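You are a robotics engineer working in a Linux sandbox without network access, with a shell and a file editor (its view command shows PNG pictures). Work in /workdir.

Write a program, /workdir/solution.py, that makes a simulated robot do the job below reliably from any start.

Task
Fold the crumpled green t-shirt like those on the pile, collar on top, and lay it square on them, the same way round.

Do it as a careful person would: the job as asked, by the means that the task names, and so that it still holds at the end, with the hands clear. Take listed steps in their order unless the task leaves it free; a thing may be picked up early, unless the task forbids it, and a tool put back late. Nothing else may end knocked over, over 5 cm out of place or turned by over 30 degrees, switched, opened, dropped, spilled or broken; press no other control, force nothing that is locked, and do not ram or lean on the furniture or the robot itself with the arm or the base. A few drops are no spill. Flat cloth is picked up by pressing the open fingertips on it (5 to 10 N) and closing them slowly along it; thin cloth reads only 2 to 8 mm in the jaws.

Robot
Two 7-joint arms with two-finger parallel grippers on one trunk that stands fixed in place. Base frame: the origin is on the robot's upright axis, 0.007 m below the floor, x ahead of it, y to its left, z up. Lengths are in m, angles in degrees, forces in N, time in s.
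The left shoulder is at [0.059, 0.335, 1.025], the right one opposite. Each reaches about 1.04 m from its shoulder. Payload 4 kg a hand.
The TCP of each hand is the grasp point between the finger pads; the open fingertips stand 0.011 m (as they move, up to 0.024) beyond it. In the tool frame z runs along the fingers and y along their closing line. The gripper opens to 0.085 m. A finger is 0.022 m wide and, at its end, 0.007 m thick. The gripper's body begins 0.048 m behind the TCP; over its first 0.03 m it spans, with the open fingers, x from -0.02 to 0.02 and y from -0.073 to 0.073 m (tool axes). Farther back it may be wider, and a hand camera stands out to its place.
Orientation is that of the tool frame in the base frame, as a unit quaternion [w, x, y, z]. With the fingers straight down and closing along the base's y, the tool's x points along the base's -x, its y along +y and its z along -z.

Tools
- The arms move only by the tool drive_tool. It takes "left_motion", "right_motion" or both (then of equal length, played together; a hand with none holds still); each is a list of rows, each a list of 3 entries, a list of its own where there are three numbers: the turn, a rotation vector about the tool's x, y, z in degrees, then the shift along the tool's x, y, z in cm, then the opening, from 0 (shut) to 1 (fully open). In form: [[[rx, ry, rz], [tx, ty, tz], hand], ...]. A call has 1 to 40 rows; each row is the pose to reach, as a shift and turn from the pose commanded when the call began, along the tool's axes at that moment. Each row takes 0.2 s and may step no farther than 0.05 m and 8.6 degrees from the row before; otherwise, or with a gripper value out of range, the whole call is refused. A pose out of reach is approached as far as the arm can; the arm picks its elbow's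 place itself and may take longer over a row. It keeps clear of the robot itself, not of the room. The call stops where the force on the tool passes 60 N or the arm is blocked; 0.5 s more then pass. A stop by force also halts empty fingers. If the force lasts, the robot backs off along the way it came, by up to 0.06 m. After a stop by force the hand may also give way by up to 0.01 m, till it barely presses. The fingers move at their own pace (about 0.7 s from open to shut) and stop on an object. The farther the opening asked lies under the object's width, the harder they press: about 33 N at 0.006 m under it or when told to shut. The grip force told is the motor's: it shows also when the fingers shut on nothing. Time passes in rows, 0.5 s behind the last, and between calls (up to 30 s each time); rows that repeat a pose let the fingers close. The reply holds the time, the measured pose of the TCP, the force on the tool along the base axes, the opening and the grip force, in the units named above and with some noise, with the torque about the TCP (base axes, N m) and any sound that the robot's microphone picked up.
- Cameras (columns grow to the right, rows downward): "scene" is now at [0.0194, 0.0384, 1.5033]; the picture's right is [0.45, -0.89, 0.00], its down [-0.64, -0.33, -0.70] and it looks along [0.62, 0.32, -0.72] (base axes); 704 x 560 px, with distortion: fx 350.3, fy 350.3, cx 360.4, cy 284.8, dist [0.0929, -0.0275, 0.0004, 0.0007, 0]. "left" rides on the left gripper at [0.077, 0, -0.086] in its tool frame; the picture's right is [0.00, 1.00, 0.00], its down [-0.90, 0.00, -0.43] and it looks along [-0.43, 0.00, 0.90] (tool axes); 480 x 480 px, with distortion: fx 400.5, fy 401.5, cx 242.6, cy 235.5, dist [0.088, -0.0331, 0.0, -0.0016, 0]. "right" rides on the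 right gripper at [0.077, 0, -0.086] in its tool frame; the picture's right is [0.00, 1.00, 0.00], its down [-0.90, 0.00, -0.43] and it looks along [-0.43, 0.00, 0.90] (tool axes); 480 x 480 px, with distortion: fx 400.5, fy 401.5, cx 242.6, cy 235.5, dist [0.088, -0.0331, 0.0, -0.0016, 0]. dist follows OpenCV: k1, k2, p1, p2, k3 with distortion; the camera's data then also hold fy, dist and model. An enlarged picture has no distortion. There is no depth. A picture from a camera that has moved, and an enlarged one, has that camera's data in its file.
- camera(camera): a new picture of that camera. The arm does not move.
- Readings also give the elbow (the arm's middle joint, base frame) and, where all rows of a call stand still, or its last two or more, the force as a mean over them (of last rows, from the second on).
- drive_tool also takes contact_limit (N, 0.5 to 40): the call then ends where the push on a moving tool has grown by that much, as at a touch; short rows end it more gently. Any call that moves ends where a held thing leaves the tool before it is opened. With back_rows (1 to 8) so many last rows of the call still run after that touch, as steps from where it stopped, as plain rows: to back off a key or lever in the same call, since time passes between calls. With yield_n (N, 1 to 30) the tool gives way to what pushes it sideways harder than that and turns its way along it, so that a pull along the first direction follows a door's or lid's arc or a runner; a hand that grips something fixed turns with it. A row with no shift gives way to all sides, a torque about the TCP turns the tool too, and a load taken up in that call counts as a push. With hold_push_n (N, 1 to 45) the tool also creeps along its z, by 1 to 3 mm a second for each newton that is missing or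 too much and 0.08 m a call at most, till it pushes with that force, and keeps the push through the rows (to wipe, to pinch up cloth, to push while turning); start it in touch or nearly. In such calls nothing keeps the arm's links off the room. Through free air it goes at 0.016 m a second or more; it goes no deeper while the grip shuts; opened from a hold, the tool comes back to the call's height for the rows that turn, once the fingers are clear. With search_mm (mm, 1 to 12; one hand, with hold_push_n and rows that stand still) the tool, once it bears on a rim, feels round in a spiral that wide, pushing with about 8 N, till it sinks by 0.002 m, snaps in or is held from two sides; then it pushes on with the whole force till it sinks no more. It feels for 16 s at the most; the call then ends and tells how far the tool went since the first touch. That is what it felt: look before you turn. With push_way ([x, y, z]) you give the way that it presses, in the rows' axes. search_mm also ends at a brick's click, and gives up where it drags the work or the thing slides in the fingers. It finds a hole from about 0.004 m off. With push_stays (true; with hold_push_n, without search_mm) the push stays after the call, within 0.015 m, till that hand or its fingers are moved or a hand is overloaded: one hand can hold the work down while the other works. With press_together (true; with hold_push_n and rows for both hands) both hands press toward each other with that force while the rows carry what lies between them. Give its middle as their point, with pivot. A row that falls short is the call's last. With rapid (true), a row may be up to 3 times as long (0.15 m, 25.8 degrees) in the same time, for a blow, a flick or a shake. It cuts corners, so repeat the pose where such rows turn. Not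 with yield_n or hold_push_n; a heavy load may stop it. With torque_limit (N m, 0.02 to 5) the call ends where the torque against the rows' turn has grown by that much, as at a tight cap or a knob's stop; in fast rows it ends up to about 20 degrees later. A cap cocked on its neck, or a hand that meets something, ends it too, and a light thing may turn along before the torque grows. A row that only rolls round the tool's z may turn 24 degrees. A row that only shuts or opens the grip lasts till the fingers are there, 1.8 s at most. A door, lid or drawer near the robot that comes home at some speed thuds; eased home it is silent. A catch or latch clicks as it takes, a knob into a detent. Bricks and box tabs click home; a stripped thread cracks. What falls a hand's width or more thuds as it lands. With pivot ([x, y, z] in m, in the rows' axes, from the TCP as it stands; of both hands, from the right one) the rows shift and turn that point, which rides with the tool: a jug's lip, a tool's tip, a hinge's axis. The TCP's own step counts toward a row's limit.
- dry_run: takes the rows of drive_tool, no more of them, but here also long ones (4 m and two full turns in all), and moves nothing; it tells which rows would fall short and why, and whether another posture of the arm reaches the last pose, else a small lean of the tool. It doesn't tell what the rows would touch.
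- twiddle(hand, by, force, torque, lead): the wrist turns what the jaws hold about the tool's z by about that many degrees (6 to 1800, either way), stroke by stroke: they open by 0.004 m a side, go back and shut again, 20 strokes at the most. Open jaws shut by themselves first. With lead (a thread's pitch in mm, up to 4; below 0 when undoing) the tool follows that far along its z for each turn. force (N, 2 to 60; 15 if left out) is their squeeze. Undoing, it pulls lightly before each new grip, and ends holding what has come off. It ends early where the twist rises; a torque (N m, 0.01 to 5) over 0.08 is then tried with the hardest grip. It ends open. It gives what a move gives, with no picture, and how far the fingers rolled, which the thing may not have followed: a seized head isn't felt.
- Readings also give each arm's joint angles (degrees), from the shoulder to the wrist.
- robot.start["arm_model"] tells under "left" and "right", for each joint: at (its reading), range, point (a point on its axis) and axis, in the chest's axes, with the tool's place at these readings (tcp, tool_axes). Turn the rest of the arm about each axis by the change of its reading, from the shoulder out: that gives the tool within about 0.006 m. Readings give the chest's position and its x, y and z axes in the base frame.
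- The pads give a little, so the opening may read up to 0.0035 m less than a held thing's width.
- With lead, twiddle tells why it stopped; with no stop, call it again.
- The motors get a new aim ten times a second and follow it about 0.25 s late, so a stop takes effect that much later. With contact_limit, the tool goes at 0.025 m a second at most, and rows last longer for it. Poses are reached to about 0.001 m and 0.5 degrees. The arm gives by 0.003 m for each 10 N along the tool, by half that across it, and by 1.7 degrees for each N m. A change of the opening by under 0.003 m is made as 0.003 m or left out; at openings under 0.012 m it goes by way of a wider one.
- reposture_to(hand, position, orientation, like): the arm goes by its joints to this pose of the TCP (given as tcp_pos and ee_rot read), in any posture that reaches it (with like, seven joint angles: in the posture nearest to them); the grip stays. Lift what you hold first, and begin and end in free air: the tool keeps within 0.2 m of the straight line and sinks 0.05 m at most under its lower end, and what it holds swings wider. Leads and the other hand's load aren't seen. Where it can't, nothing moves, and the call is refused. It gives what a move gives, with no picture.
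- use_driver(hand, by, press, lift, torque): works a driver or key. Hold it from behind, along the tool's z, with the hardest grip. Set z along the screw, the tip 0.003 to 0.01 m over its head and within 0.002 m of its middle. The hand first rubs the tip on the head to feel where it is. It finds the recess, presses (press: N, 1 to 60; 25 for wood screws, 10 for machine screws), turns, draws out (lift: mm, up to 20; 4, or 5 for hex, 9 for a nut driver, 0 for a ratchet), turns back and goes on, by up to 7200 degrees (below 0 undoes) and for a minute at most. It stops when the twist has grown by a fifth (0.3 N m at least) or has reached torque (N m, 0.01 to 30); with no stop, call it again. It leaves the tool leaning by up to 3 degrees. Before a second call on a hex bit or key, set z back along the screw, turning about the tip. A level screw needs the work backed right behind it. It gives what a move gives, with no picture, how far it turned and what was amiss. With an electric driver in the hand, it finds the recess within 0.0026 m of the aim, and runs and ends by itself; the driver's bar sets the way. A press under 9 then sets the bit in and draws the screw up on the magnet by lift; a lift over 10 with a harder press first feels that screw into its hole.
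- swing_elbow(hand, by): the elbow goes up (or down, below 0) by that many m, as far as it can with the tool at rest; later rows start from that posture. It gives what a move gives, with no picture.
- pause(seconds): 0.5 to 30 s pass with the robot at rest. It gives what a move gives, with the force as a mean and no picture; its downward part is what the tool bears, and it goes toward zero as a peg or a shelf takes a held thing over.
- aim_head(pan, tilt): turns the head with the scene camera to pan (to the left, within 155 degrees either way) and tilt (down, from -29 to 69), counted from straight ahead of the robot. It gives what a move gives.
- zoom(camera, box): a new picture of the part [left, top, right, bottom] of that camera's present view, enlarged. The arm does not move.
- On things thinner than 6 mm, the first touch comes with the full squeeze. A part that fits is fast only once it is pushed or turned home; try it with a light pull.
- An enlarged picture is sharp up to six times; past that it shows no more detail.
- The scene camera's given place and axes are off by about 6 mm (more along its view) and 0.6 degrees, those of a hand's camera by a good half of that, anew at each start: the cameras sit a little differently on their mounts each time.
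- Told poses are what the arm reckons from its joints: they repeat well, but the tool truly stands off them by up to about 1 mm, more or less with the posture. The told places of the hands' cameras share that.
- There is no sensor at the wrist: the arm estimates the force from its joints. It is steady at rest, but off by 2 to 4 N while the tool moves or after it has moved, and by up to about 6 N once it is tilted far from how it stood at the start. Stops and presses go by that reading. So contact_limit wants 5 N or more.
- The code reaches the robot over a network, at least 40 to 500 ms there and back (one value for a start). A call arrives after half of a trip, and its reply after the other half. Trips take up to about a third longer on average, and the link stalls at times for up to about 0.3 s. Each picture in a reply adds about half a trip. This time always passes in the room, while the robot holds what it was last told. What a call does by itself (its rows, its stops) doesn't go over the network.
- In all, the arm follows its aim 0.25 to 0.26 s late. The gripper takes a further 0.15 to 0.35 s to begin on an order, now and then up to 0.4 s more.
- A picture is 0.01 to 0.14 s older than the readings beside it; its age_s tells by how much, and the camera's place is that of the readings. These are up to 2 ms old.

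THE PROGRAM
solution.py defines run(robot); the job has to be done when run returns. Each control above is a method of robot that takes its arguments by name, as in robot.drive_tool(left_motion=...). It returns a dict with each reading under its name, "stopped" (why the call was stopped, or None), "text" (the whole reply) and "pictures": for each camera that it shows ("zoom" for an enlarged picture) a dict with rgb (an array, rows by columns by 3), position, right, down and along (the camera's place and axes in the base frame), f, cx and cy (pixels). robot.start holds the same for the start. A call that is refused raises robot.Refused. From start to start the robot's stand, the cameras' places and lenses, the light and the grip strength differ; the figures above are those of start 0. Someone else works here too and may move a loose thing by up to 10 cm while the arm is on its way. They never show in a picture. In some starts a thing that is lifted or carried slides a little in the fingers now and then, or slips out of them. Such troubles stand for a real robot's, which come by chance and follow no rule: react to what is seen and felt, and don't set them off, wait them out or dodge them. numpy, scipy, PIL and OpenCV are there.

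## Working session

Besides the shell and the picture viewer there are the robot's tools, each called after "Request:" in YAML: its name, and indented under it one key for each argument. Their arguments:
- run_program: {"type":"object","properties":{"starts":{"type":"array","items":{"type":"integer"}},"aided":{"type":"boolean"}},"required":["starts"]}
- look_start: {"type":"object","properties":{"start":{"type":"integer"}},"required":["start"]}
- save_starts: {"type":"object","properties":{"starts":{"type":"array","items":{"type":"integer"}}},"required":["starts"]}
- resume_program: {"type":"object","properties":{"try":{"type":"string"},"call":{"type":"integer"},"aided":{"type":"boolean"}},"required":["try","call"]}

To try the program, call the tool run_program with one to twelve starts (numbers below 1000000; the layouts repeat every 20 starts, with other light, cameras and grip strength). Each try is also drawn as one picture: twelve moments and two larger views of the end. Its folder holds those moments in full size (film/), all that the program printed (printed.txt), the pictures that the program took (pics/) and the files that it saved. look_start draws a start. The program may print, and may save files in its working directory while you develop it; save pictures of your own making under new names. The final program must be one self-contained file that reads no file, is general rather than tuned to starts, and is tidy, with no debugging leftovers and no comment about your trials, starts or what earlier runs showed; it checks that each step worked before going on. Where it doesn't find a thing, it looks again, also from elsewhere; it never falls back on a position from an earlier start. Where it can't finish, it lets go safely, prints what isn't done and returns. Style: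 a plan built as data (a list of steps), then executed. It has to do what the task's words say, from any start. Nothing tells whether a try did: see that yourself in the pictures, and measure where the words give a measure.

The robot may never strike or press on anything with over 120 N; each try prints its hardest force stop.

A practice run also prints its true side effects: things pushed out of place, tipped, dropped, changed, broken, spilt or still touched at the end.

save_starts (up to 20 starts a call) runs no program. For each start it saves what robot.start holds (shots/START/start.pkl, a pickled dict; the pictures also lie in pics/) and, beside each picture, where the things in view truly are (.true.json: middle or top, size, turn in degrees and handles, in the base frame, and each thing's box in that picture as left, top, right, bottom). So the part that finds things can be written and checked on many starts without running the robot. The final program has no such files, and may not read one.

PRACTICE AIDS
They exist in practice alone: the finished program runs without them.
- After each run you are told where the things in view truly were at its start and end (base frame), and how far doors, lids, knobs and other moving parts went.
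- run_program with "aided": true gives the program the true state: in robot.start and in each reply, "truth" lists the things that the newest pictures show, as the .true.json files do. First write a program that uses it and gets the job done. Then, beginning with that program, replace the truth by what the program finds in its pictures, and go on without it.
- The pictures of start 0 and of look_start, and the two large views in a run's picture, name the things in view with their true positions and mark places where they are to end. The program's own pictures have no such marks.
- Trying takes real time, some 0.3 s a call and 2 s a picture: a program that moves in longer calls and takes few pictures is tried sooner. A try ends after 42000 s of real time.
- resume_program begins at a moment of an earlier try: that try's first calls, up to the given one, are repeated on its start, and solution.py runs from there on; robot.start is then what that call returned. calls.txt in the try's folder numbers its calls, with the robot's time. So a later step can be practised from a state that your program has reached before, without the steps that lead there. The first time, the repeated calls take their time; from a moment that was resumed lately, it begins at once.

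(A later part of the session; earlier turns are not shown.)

View /tmp/m023.png

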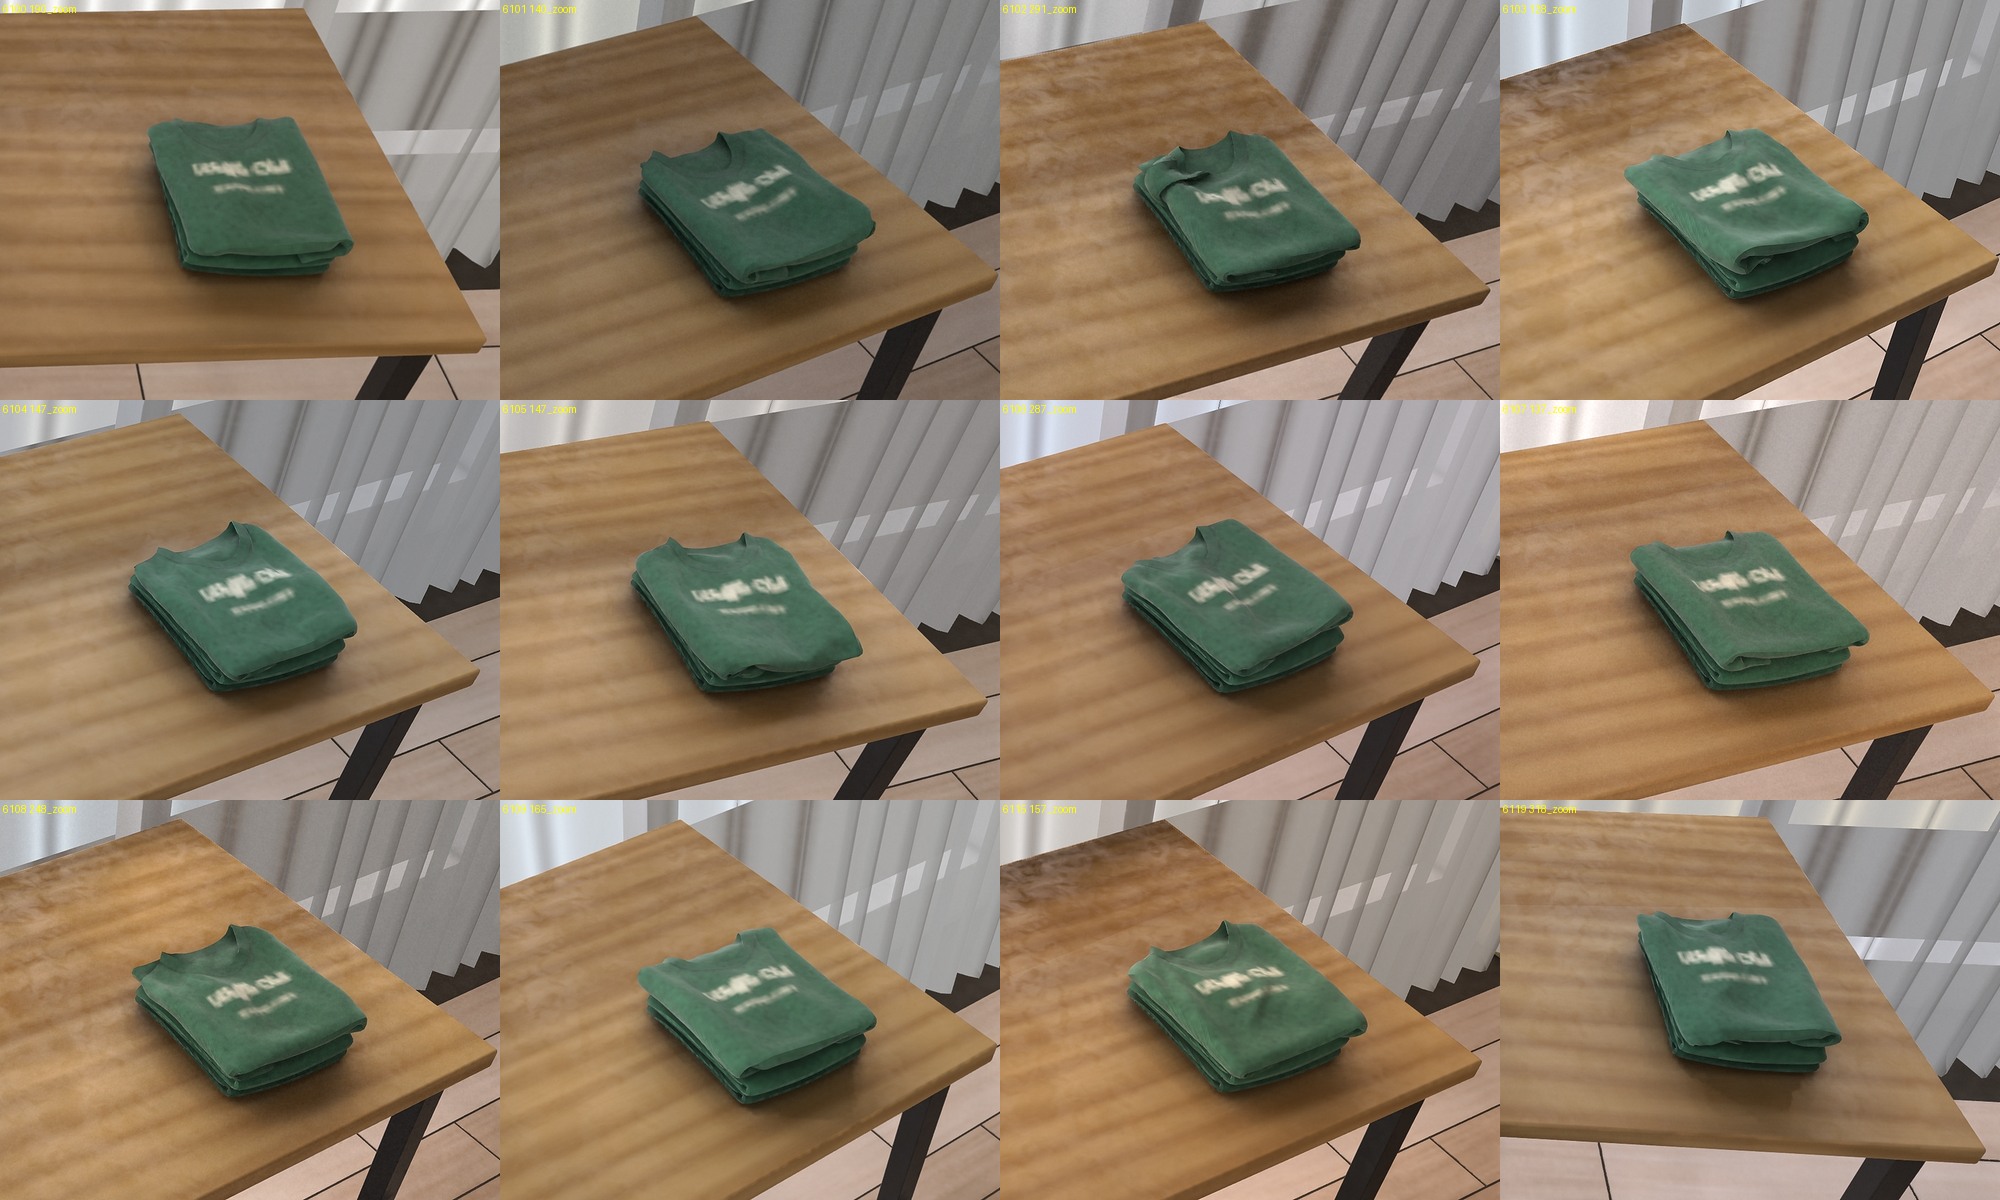

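```bash
cd /workdir; ls runs/023_start6102/pics/*.png | sort -V | tail -22; ls dev; tail -30 runs/023_start6102/calls.txt | cut -c1-160
```

```text
runs/023_start6102/pics/183_zoom.png
runs/023_start6102/pics/192_zoom.png
runs/023_start6102/pics/201_zoom.png
runs/023_start6102/pics/210_zoom.png
runs/023_start6102/pics/211_zoom.png
runs/023_start6102/pics/220_zoom.png
runs/023_start6102/pics/221_zoom.png
runs/023_start6102/pics/230_zoom.png
runs/023_start6102/pics/231_zoom.png
runs/023_start6102/pics/238_zoom.png
runs/023_start6102/pics/242_right.png
runs/023_start6102/pics/244_right.png
runs/023_start6102/pics/246_right.png
runs/023_start6102/pics/248_zoom.png
runs/023_start6102/pics/260_right.png
runs/023_start6102/pics/262_right.png
runs/023_start6102/pics/264_right.png
runs/023_start6102/pics/280_right.png
runs/023_start6102/pics/282_right.png
runs/023_start6102/pics/284_right.png
runs/023_start6102/pics/286_zoom.png
runs/023_start6102/pics/291_zoom.png
D.py
L.py
b.sh
dbg.py
e1.py
e2.py
e3.py
e4.py
e5.py
e6.py
e7.py
e8.py
e9.py
ed.py
fake.py
final.sh
ft.sh
hw.py
key.sh
lay.py
lib0.py
mont.py
old
old_p4_008.txt
p1_base.py
p2_vision.py
p2b_shirt.py
p3_arms.py
p4_cell.py
p5_bench.py
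p6_job.py
pe.py
pl.py
pw.py
seq.py
t1.py
t10.py
t11.py
t12.py
t13.py
t14.py
t15.py
t16.py
t17.py
t18.py
t19.py
t2.py
t20.py
t21.py
t22.py
t23.py
t24.py
t25.py
t26.py
t27.py
t28.py
t29.py
t3.py
t30.py
t31.py
t32.py
t33.py
t34.py
t35.py
t36.py
t37.py
t38.py
t39.py
t4.py
t40.py
t41.py
t42.py
t43.py
t5.py
t6.py
t7.py
t8.py
t9.py
u.py
v1.py
zz.py
217 598.4 s camera
218 599.9 s drive_tool
219 600.0 s camera
220 601.5 s drive_tool
221 601.6 s camera
222 604.8 s drive_tool
223 608.0 s drive_tool
224 610.0 s drive_tool
225 611.6 s drive_tool
226 612.9 s drive_tool
227 614.3 s drive_tool
228 616.1 s drive_tool
229 617.3 s drive_tool
230 619.8 s drive_tool
231 621.6 s drive_tool
232 622.9 s drive_tool
233 625.3 s drive_tool
234 628.3 s drive_tool
235 630.2 s drive_tool
236 630.3 s camera
237 631.8 s drive_tool
238 631.9 s camera
239 633.4 s drive_tool
240 633.5 s camera
241 636.0 s drive_tool
242 636.7 s zoom
243 641.0 s drive_tool
244 649.6 s drive_tool
245 653.2 s drive_tool
246 653.3 s zoom
```

```bash
cd /workdir; sed -n 1,520p solution.py
```

```text
"""Spread a crumpled t-shirt, fold it to the size of the pile beside it and lay it on that pile.

The shirt is shaken out by its corners and laid flat, face up. Lifted at the waist, its lower half falls under; lifted
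along one side crease, it is folded in three as it goes down on the pile. For that the pile is slid to where both hands
can work over it, and it is pushed back afterwards. PLAN, at the end of the file, lists the steps.

Lengths are in m and angles in degrees, in the robot's base frame unless a frame is named.
"""

from collections import namedtuple
from contextlib import suppress
from functools import cached_property, lru_cache
from itertools import product

import cv2
import numpy as np
from scipy import ndimage, optimize
from scipy.spatial import cKDTree
from scipy.spatial.transform import Rotation

HANDS = ("left", "right")
OTHER = {"left": "right", "right": "left"}
SIDE = {"left": 1.0, "right": -1.0}
UP = np.array([0.0, 0.0, 1.0])


class Setback(Exception):
    """A step did not work; the job can be taken up again from what is then seen."""


class GiveUp(Exception):
    """The job cannot be finished."""


# ---------------------------------------------------------------- plane geometry

def norm(v):
    return np.linalg.norm(v, axis=-1)


def unit(v):
    v = np.asarray(v, float)
    return v / np.maximum(norm(v), 1e-9)[..., None]


def toward(degrees):
    a = np.radians(degrees)
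    return np.stack([np.cos(a), np.sin(a)], -1)


def bearing(v):
    v = np.asarray(v, float)
    return np.degrees(np.arctan2(v[..., 1], v[..., 0]))


def wrap(degrees, period=360.0):
    return (degrees + period / 2) % period - period / 2


def way_round(line, like):
    """Of the two directions of a line, the one nearer to another direction."""
    return like + wrap(line - like, 180.0)


def turned(v, degrees):
    v, d = np.asarray(v, float), toward(degrees)
    return np.stack([v[..., 0] * d[..., 0] - v[..., 1] * d[..., 1],
                     v[..., 0] * d[..., 1] + v[..., 1] * d[..., 0]], -1)


def at(xy, z):
    xy = np.asarray(xy, float)[..., :2]
    return np.concatenate([xy, np.broadcast_to(z, xy.shape[:-1])[..., None]], -1)


def resample(loop, step):
    """Evenly spaced points along a closed polygon."""
    closed = np.vstack([loop, loop[:1]])
    run = np.r_[0, np.cumsum(norm(np.diff(closed, axis=0)))]
    marks = np.linspace(0, run[-1], max(8, int(run[-1] / step)), endpoint=False)
    return np.column_stack([np.interp(marks, run, closed[:, k]) for k in (0, 1)])


def signed_area(loop):
    ahead = np.roll(loop, -1, 0)
    return 0.5 * float(np.sum(loop[:, 0] * ahead[:, 1] - loop[:, 1] * ahead[:, 0]))


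def normals(loop, reach=1):
    """Outward normals of an anticlockwise loop."""
    return turned(unit(np.roll(loop, -reach, 0) - np.roll(loop, reach, 0)), -90.0)


class Rect(namedtuple("Rect", "centre angle half")):
    """A rectangle in the plane; its own x runs along `angle`."""

    def local(self, xy):
        return turned(np.asarray(xy)[..., :2] - self.centre, -self.angle)

    def world(self, xy):
        return self.centre + turned(xy, self.angle)

    def each(self, points):
        """`world` for a whole array of frames, with the points along the last axis but one."""
        return self.centre[..., None, :] + turned(np.asarray(points)[..., :2], np.asarray(self.angle)[..., None])

    def depth(self, xy):
        """How far points lie inside (negative outside)."""
        over = np.abs(self.local(xy)) - self.half
        return -(norm(np.maximum(over, 0)) + np.minimum(over.max(-1), 0))

    def corners(self):
        return self.world(np.array([[1, 1], [-1, 1], [-1, -1], [1, -1]]) * self.half)


def hull(points):
    return np.float64(cv2.approxPolyDP(cv2.convexHull(np.float32(points)), 0.005, True)[:, 0])


def bounding_rect(points):
    centre, size, angle = cv2.minAreaRect(np.float32(points))
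    return Rect(np.array(centre), float(angle), np.array(size) / 2)


# ---------------------------------------------------------------- pictures

CLOTH = 0.004  # how thick the flat shirt lies


class View:
    """A picture with its camera; `fix` is a small turn and shift that corrects the told mount."""

    def __init__(self, picture, fix=np.zeros(6)):
        self.picture = picture
        self.rgb = np.asarray(picture["rgb"])
        axes = np.array([picture["right"], picture["down"], picture["along"]], float)
        self.axes = Rotation.from_rotvec(fix[:3]).apply(axes)
        self.eye = np.asarray(picture["position"], float) + fix[3:]
        self.focal = np.array([picture["f"], picture.get("fy", picture["f"])], float)
        self.middle = np.array([picture["cx"], picture["cy"]], float)
        self.dist = picture.get("dist")

    def pixels(self, points):
        seen = (np.asarray(points, float) - self.eye) @ self.axes.T
        depth = np.maximum(seen[..., 2], 1e-3)
        x, y = seen[..., 0] / depth, seen[..., 1] / depth
        if self.dist is not None:
            k1, k2, p1, p2, k3 = self.dist
            r = np.minimum(x * x + y * y, 3.0)
            gain = 1 + r * (k1 + r * (k2 + r * k3))
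            a, b = np.clip(x, -2, 2), np.clip(y, -2, 2)
            x = x * gain + 2 * p1 * a * b + p2 * (r + 2 * a * a)
            y = y * gain + 2 * p2 * a * b + p1 * (r + 2 * b * b)
        return np.stack([x, y], -1) * self.focal + self.middle

    def from_above(self, grid, z):
        """The picture as a map of the level plane at height z."""
        uv = np.clip(self.pixels(at(grid.points(), z)), -9, 9999).astype(np.float32)
        return cv2.remap(self.rgb, uv[..., 0], uv[..., 1], cv2.INTER_LINEAR)

    def relevel(self, xy, z_from, z_to):
        """Where points mapped at one height lie if they really are at another."""
        share = (self.eye[2] - np.asarray(z_to)) / (self.eye[2] - np.asarray(z_from))
        return self.eye[:2] + (xy - self.eye[:2]) * np.asarray(share)[..., None]


class Grid:
    """Square cells over a rectangle, with its x upward and its y to the left."""

    def __init__(self, rect, cell):
        self.rect, self.cell = rect, cell
        self.shape = tuple(int(n) for n in 2 * rect.half / cell)

    def world(self, pixels):
        return self.rect.world(self.rect.half - np.asarray(pixels, float)[..., ::-1] * self.cell)

    def pixels(self, xy):
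        return ((self.rect.half - self.rect.local(xy)) / self.cell)[..., ::-1]

    def points(self):
        return self.world(np.stack(np.indices(self.shape)[::-1], -1))

    def filled(self, *loops):
        mask = np.zeros(self.shape, np.uint8)
        for loop in loops:
            cv2.fillPoly(mask, [np.int32(np.round(self.pixels(loop) * 8))], 1, shift=3)
        return mask > 0

    def read(self, image, xy):
        uv = self.pixels(xy)
        return ndimage.map_coordinates(image, [uv[..., 1], uv[..., 0]], order=1, mode="nearest")

    def outline(self, mask, step=0.004):
        """The anticlockwise outline of the largest patch."""
        loops, _ = cv2.findContours(np.uint8(mask), cv2.RETR_EXTERNAL, cv2.CHAIN_APPROX_NONE)
        loop = self.world(max(loops, key=cv2.contourArea)[:, 0])
        loop = ndimage.gaussian_filter1d(loop, 1.2, axis=0, mode="wrap")
        loop = resample(loop if signed_area(loop) > 0 else loop[::-1], step)
        return loop + normals(loop) * self.cell / 2


def disc(radius):
    return cv2.getStructuringElement(cv2.MORPH_ELLIPSE, (2 * int(radius) + 1,) * 2)


def morph(mask, operation, radius):
    return cv2.morphologyEx(np.uint8(mask), operation, disc(radius)) > 0


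def patches(mask, least):
    """The connected parts of a mask with at least that many cells, largest first."""
    count, labels, stats, _ = cv2.connectedComponentsWithStats(np.uint8(mask), connectivity=4)
    order = sorted(range(1, count), key=lambda k: -stats[k, cv2.CC_STAT_AREA])
    return [labels == k for k in order if stats[k, cv2.CC_STAT_AREA] >= least]


def green_mask(rgb):
    """The green cloth. Its shade is taken from its clearest part, since the cameras' colour casts differ."""
    r, g, b = np.moveaxis(cv2.GaussianBlur(np.float32(rgb), (0, 0), 0.8), -1, 0) + 1
    clear = morph((g > 1.15 * r + 2) & (g > b) & (g * g > 1.35 * r * b), cv2.MORPH_OPEN, 2)
    if not clear.any():
        return clear
    mask = (g > 0.77 * np.median((g / r)[clear]) * r + 1) & (g > 0.82 * np.median((g / b)[clear]) * b)
    return morph(morph(mask, cv2.MORPH_OPEN, 1), cv2.MORPH_CLOSE, 2)


Lettering = namedtuple("Lettering", "frame area")


def find_lettering(grid, image, cloth):
    """The pale print on green cloth: its area, and a frame with its lines along y and its spread as size."""
    r, g, b = np.moveaxis(np.float32(image) / np.median(image[cloth], 0), -1, 0)
    inner = ndimage.binary_fill_holes(morph(cloth, cv2.MORPH_CLOSE, 0.01 / grid.cell))
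    redder = np.where(image[..., 0] > 215, 1.17, 1.3)  # less shows of it where the picture is overexposed
    pale = (r > 1.5) & (r > redder * g) & (b > 0.98 * g) & morph(inner, cv2.MORPH_ERODE, 0.004 / grid.cell)
    groups = patches(morph(pale, cv2.MORPH_DILATE, 0.012 / grid.cell), 1)
    spots = grid.points()[max((pale & group for group in groups), key=np.sum, default=pale)]
    if len(spots) < 20:
        return Lettering(None, 0.0)
    spread, axes = np.linalg.eigh(np.cov(spots.T))
    frame = Rect(spots.mean(0), float(bearing(axes[:, 0])), np.sqrt(np.abs(spread)))
    return Lettering(frame, len(spots) * grid.cell ** 2)


def shows_whole(lettering):
    return lettering.area > 17e-4 and bool(np.all(lettering.frame.half > [0.011, 0.026]))


def find_collar(grid, image, cloth, chest):
    """The middle of the collar, a U of two dark seams beyond the print along the grid's x; None if it doesn't show."""
    light = np.log(np.float32(image).sum(-1) + 8)
    dark = cv2.GaussianBlur(light, (0, 0), 3.5) - cv2.GaussianBlur(light, (0, 0), 1.3)
    dark = np.tanh(dark / 0.015) * morph(cloth, cv2.MORPH_ERODE, 0.005 / grid.cell)
    frame = Rect(chest, grid.rect.angle, None)
    bottoms = Grid(Rect(np.array([0.056, 0.0]), 0.0, np.array([0.006, 0.024])), 0.002).points().reshape(-1, 1, 2)
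    across, found = np.linspace(-0.95, 0.95, 41), []
    rise = 0.036 * across ** 2 + 0.014 * across ** 4
    for width, shear in product(np.linspace(0.042, 0.051, 4), np.linspace(-0.4, 0.4, 9)):
        rim = np.column_stack([rise, width * across + shear * rise])
        band = 0.0125 * turned(unit(np.gradient(rim, axis=0)), 90.0)
        inner, rib, outer = (grid.read(dark, frame.world(bottoms + rim + out * band)).mean(1) for out in (0, 0.5, 1))
        scores = inner + outer - rib
        found.append((scores.max(), bottoms[scores.argmax(), 0] + 0.035 * np.array([1.0, shear])))
    score, middle = max(found, key=lambda option: option[0])
    return frame.world(middle) if score > 0.75 else None


def find_table(view, z, inside):
    """The rectangle of wood around a point: the one that gathers most of the wood's yellowness."""
    grid = Grid(Rect(inside, 0.0, np.array([1.0, 1.0])), 0.008)
    image = view.from_above(grid, z)
    _, g, b = np.moveaxis(cv2.GaussianBlur(np.float32(image), (0, 0), 0.8), -1, 0) + 8
    yellow, seen = np.log(g / b), image.any(-1)
    cloth = ndimage.binary_fill_holes(green_mask(image))
    near = (norm(grid.points() - inside) < 0.22) & ~cloth
    wood, room = np.median(yellow[near]), np.percentile(yellow[seen], 35)
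    score = np.clip((yellow - room) / (wood - room) - 0.5, -0.3, 0.3)
    score = np.float32(np.where(cloth, 0.2, np.where(seen, score, -0.1)))
    size = score.shape[0]

    def best_box(angle):
        turn = cv2.getRotationMatrix2D((size / 2, size / 2), -angle, 1.0)
        total = cv2.integral(cv2.warpAffine(score, turn, (size, size), borderValue=-0.1))
        mid = size // 2
        top, bottom, left, right = mid - 20, mid + 20, mid - 20, mid + 20
        for _ in range(3):
            across = total[bottom] - total[top]
            left, right = np.argmin(across[:mid]), mid + np.argmax(across[mid:])
            along = total[:, right] - total[:, left]
            top, bottom = np.argmin(along[:mid]), mid + np.argmax(along[mid:])
        high, low = (size / 2 + 0.5 - np.array([[top, left], [bottom, right]])) * grid.cell
        box = Rect(inside + turned((high + low) / 2, angle), angle, (high - low) / 2)
        return along[bottom] - along[top], box

    table = max((best_box(a) for a in np.arange(-25.0, 65.0)), key=lambda found: found[0])[1]
    rim = np.sign(table.local(view.eye)) * (np.abs(table.local(view.eye)) > table.half) * 0.008
    return Rect(table.world(-rim), table.angle, table.half - np.abs(rim))


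# The shut fingers as two blocks: half their width and thickness, and how far behind the tip they begin.
FINGER_BLOCKS = ((0.011, 0.0075, 0.001), (0.0065, 0.0135, 0.007))


def find_fingertip(view, tip, turn):
    """The pixel of the shut fingers' end, which is grey against wood or cloth; None if hidden."""
    colour = cv2.GaussianBlur(np.float32(view.rgb), (0, 0), 1.0)
    chroma, light = np.ptp(colour, axis=-1), colour.mean(-1)
    grey = (chroma < 0.42 * np.percentile(chroma, 70)) & (light < 1.3 * np.percentile(light, 70))
    grey &= ~green_mask(view.rgb)
    scale = view.focal[0] / ((tip - view.eye) @ view.axes[2])
    half, play = int(0.04 * scale), int(0.04 * scale)
    expected = view.pixels(tip)

    def fingers(length):
        shape = np.zeros((2 * half + 1,) * 2, np.uint8)
        for wide, thick, begin in FINGER_BLOCKS:
            box = [[x, y, -back] for x in (-wide, wide) for y in (-thick, thick) for back in (begin, length)]
            corners = np.int32(8 * (view.pixels(tip + turn.apply(box)) - expected + half))
            cv2.fillConvexPoly(shape, cv2.convexHull(corners), 1, shift=3)
        return shape > 0

    inside = fingers(0.022)
    around = morph(fingers(0.012), cv2.MORPH_DILATE, 0.005 * scale) & ~fingers(0.06)
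    pattern = np.float32(inside / inside.sum() - around / around.sum())
    window = cv2.getRectSubPix(np.float32(grey), (2 * (half + play) + 1,) * 2, tuple(expected))
    _, match, _, place = cv2.minMaxLoc(cv2.matchTemplate(window, pattern, cv2.TM_CCORR))
    return expected + np.array(place) - play if match > 0.6 else None


def camera_fix(sightings):
    """The mount correction that puts fingertips at the pixels where they were seen; None if none is likely."""
    spread = np.array([0.01, 0.01, 0.01, 0.006, 0.006, 0.006])

    def misfit(x):
        errors = [(View(picture, x * spread).pixels(tip) - pixel) / picture["f"] / 0.0012
                  for picture, tip, pixel in sightings]
        return np.concatenate(errors + [x])

    fit = optimize.least_squares(misfit, np.zeros(6))
    return fit.x * spread if sightings and norm(fit.fun) < 5 else None


def fit_stack(view, loop, z_foot, z_top):
    """The rectangle of a stack of shirts, with x toward the collars, from its silhouette as mapped at z_top."""
    facing = np.sum(normals(loop, 4) * unit(view.eye[:2] - loop), -1) > 0
    edge = view.relevel(loop, z_top, np.where(facing, z_foot + 0.011, z_top - 0.016))
    first = bounding_rect(edge)
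    x = optimize.least_squares(lambda x: Rect(x[:2], 100 * x[2], x[3:]).depth(edge),
                               np.r_[first.centre, first.angle / 100, first.half], loss="cauchy", f_scale=0.002).x
    core = Rect(x[:2], 100 * x[2], x[3:])
    low, high = np.percentile(core.local(edge), [0.5, 99.5], axis=0)
    turns = [Rect(core.world((low + high) / 2), wrap(core.angle + 90 * k), (high - low)[::(-1) ** k] / 2)
             for k in range(4)]

    def notch(rect):
        along, across = rect.local(edge).T
        return rect.half[0] - np.mean(along[(along > 0) & (np.abs(across) < 0.025)])

    return max((rect for rect in turns if rect.half[0] >= rect.half[1]), key=notch)


def track_stack(view, loop, z_foot, z_top, stack):
    """Where a stack of known size has got to, and by how much its silhouette misses that."""
    def misfit(x):
        edges = view.relevel(loop[:, None], z_top, np.linspace(z_foot + 0.008, x[3], 12))
        return Rect(x[:2], 100 * x[2], stack.half - 0.004).depth(edges).max(1)

    middle = view.relevel(loop.mean(0), z_top, (z_foot + z_top) / 2)
    guesses = [np.r_[middle, (stack.angle + turn) / 100, z_top - 0.015] for turn in range(-75, 76, 30)]
    play = np.array([0.08, 0.08, 0.4, 0.035])
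    fit = min((optimize.least_squares(misfit, guess, bounds=(guess - play, guess + play), loss="cauchy", f_scale=0.005)
               for guess in guesses), key=lambda fit: fit.cost * (1 + abs(fit.x[2] - stack.angle / 100)))
    return Rect(fit.x[:2], way_round(100 * fit.x[2], stack.angle), stack.half), np.median(np.abs(fit.fun))


def relief(views, grid, levels):
    """For each cell, the level at which the grain of the cloth agrees best between views from along a line."""
    line = unit(grid.pixels(views[-1].eye) - grid.pixels(views[0].eye))

    def grain(view, z):
        light = cv2.GaussianBlur(np.log(np.float32(view.from_above(grid, z)).sum(-1) + 8), (0, 0), 1.4)
        slope = np.stack(np.gradient(light)[::-1], -1) @ line
        return slope / np.sqrt(cv2.GaussianBlur(slope ** 2, (0, 0), 3) + 1e-5)

    discord = [cv2.GaussianBlur(np.var([grain(view, z) for view in views], 0), (0, 0), 8) for z in levels]
    return levels[cv2.medianBlur(np.uint8(np.argmin(discord, 0)), 15)]


class Sight(namedtuple("Sight", "view grid image mask outline z")):
    """The shirt as seen on the table, whose top is at height z."""

    def lettering(self):
        return find_lettering(self.grid, self.image, self.mask)

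    def gaps(self, xy):
        """How far points lie from the outline."""
        return cKDTree(self.outline).query(xy)[0]

    def covers(self, xy):
        return self.grid.read(np.float32(self.grid.filled(self.outline)), xy) > 0.5

    def inward(self, point, depth):
        """A spot that far inside the cloth from a point of its outline."""
        cloth = self.grid.points()[self.mask]
        return point + depth * unit(cloth[norm(cloth - point) < 0.05].mean(0) - point)

    def bulges(self):
        """How far each point of the outline stands out from those around it."""
        chord = (np.roll(self.outline, 8, 0) + np.roll(self.outline, -8, 0)) / 2
        return np.sum((self.outline - chord) * normals(self.outline, 8), -1)

    def plumb_outline(self, radius):
        """The outline as it would be from straight above, for edges that are rounded with that radius."""
        facing, ray = normals(self.outline, 4), at(self.outline, self.z) - self.view.eye
        slant = np.sum(ray[:, :2] * facing, -1) / -ray[:, 2]
        return self.outline - facing * (radius * (slant + np.hypot(1, slant) - 1) - CLOTH * slant)[:, None]


def find_cloth(view, grid, z, *hidden):
    """The largest piece of green cloth on a surface at height z, outside the `hidden` loops; None if there is none."""
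    image = view.from_above(grid, z + CLOTH)
    found = patches(green_mask(image) & ~grid.filled(*hidden), 0.012 / grid.cell ** 2)
    return Sight(view, grid, image, found[0], grid.outline(found[0]), z) if found else None


class Scan:
    """A stack of shirts in three views from above; z is the height at which it was felt before it had a load."""

    def __init__(self, views, stack, z):
        self.views, self.z = views, z
        self.inner, self.outer = (Grid(stack._replace(half=stack.half + more), 0.001) for more in (-0.02, 0.07))
        self.heights = relief(views, self.inner, z + np.arange(-0.026, 0.07, 0.002))

    def cloth(self, view, height):
        sight = find_cloth(view, self.outer, self.z + height - CLOTH)
        if sight is None:
            raise Setback("the pile is not where it was")
        return sight

    def chest(self, height):
        """The frame of the print on top, which lies that much higher than z."""
        lettering = self.cloth(self.views[1], height).lettering()
        if not shows_whole(lettering):
            raise Setback("the print does not show whole on top of the pile")
        return lettering.frame

    def collar(self, height):
        sight = self.cloth(self.views[1], height)
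        middle = find_collar(sight.grid, sight.image, sight.mask, self.chest(height).centre)
        if middle is None:
            raise Setback("the collar does not show on top of the pile")
        return middle

    def extent(self, frame):
        """For the four sides of a frame: how far out the cloth's edge mostly lies, and how far its farthest point."""
        sides = []
        for angle in frame.angle + np.arange(0.0, 360, 90):
            view = max(self.views, key=lambda view: view.eye[:2] @ toward(angle))
            ahead, aside = turned(self.cloth(view, 3 * CLOTH).outline - frame.centre, -angle).T
            sides.append((np.median(ahead[(ahead > 0) & (np.abs(aside) < 0.075)]), ahead.max()))
        return np.transpose(sides)


# ---------------------------------------------------------------- the shirt's shape

# The flat shirt in its own frame: x toward the collar, 0 at the two points of the neck.
NECK, SLEEVE, CUFF, ARMPIT, HEM = np.array([[0.0, 0.054], [-0.123, 0.248], [-0.204, 0.189],
                                            [-0.197, 0.153], [-0.43, 0.157]])
MIRROR = np.array([1.0, -1.0])
HALF_PATTERN = np.array([[-0.021, 0.01], [-0.014, 0.034], NECK, [-0.022, 0.086], SLEEVE, CUFF, ARMPIT, HEM])
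PATTERN = np.vstack([HALF_PATTERN, HALF_PATTERN[::-1] * MIRROR])
CHEST, MIDDLE = np.array([[-0.118, 0.0], [-0.22, 0.0]])

Match = namedtuple("Match", "frame score")


class Pattern:
    """An outline that can be looked for in what is seen, also where only a part of it lies open."""

    def __init__(self, polygon, corners):
        self.loop = resample(polygon, 0.004)
        self.normals = normals(self.loop, 3)
        self.grid = Grid(Rect(np.array([-0.2, 0.0]), 0.0, np.array([0.4, 0.4])), 0.004)
        self.nearest = cKDTree(self.loop).query(self.grid.points())[1]
        self.flanks = (cKDTree(self.loop).query(corners)[1][:, None, None]
                       + np.array([[-1], [1]]) * np.array([3, 5, 7])) % len(self.loop)

    def compare(self, points, facing, slack):
        """For points in the pattern's frame: how far outside they lie, its normal, and their agreement."""
        cell = np.clip(np.int32(self.grid.pixels(points) + 0.5), 0, self.grid.shape[0] - 1)
        index = self.nearest[cell[..., 1], cell[..., 0]]
        away, normal = points - self.loop[index], self.normals[index]
        agree = np.exp(-0.5 * (norm(away) / slack) ** 2 + 8 * (np.sum(facing * normal, -1) - 1))
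        return np.sum(away * normal, -1), normal, agree

    def settle(self, points, facing, centres, angles, weights=1.0):
        """Moves trial frames till the edges that agree with the pattern lie on it."""
        for slack in (0.016, 0.012, 0.009, 0.007):
            own = turned(points - centres[:, None], -angles[:, None])
            outside, normal, agree = self.compare(own, turned(facing, -angles[:, None]), slack)
            agree = agree * weights + 1e-9
            pivot = np.sum(own * agree[..., None], 1) / agree.sum(1)[:, None]
            lever = np.sum(turned(own - pivot[:, None], 90.0) * normal, -1) / 0.1
            slopes = np.concatenate([normal, lever[..., None]], -1)
            weighted = np.swapaxes(slopes * agree[..., None], 1, 2)
            step = np.linalg.solve(weighted @ slopes + 0.3 * np.eye(3), weighted @ outside[..., None])[..., 0]
            turn = np.degrees(step[:, 2] / 0.1)
            centres = centres + turned(pivot + step[:, :2] - turned(pivot, turn), angles)
            angles = angles + turn
        return centres, angles

    def find(self, outline, expected=None):
        """The frame in which most of the outline, and of its corners, is the pattern's; the score is in m."""
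        points, facing = outline[::2], normals(outline, 3)[::2]
        own, own_facing = self.loop[::2], self.normals[::2]
        differences = bearing(facing)[:, None] - bearing(own_facing)
        low, cell, size = points.mean(0) - 0.48, 0.012, 80
        centres, angles = [], np.arange(0.0, 360.0, 4.0)
        for angle in angles:
            i, j = np.nonzero(np.abs(wrap(differences - angle)) < 14)
```

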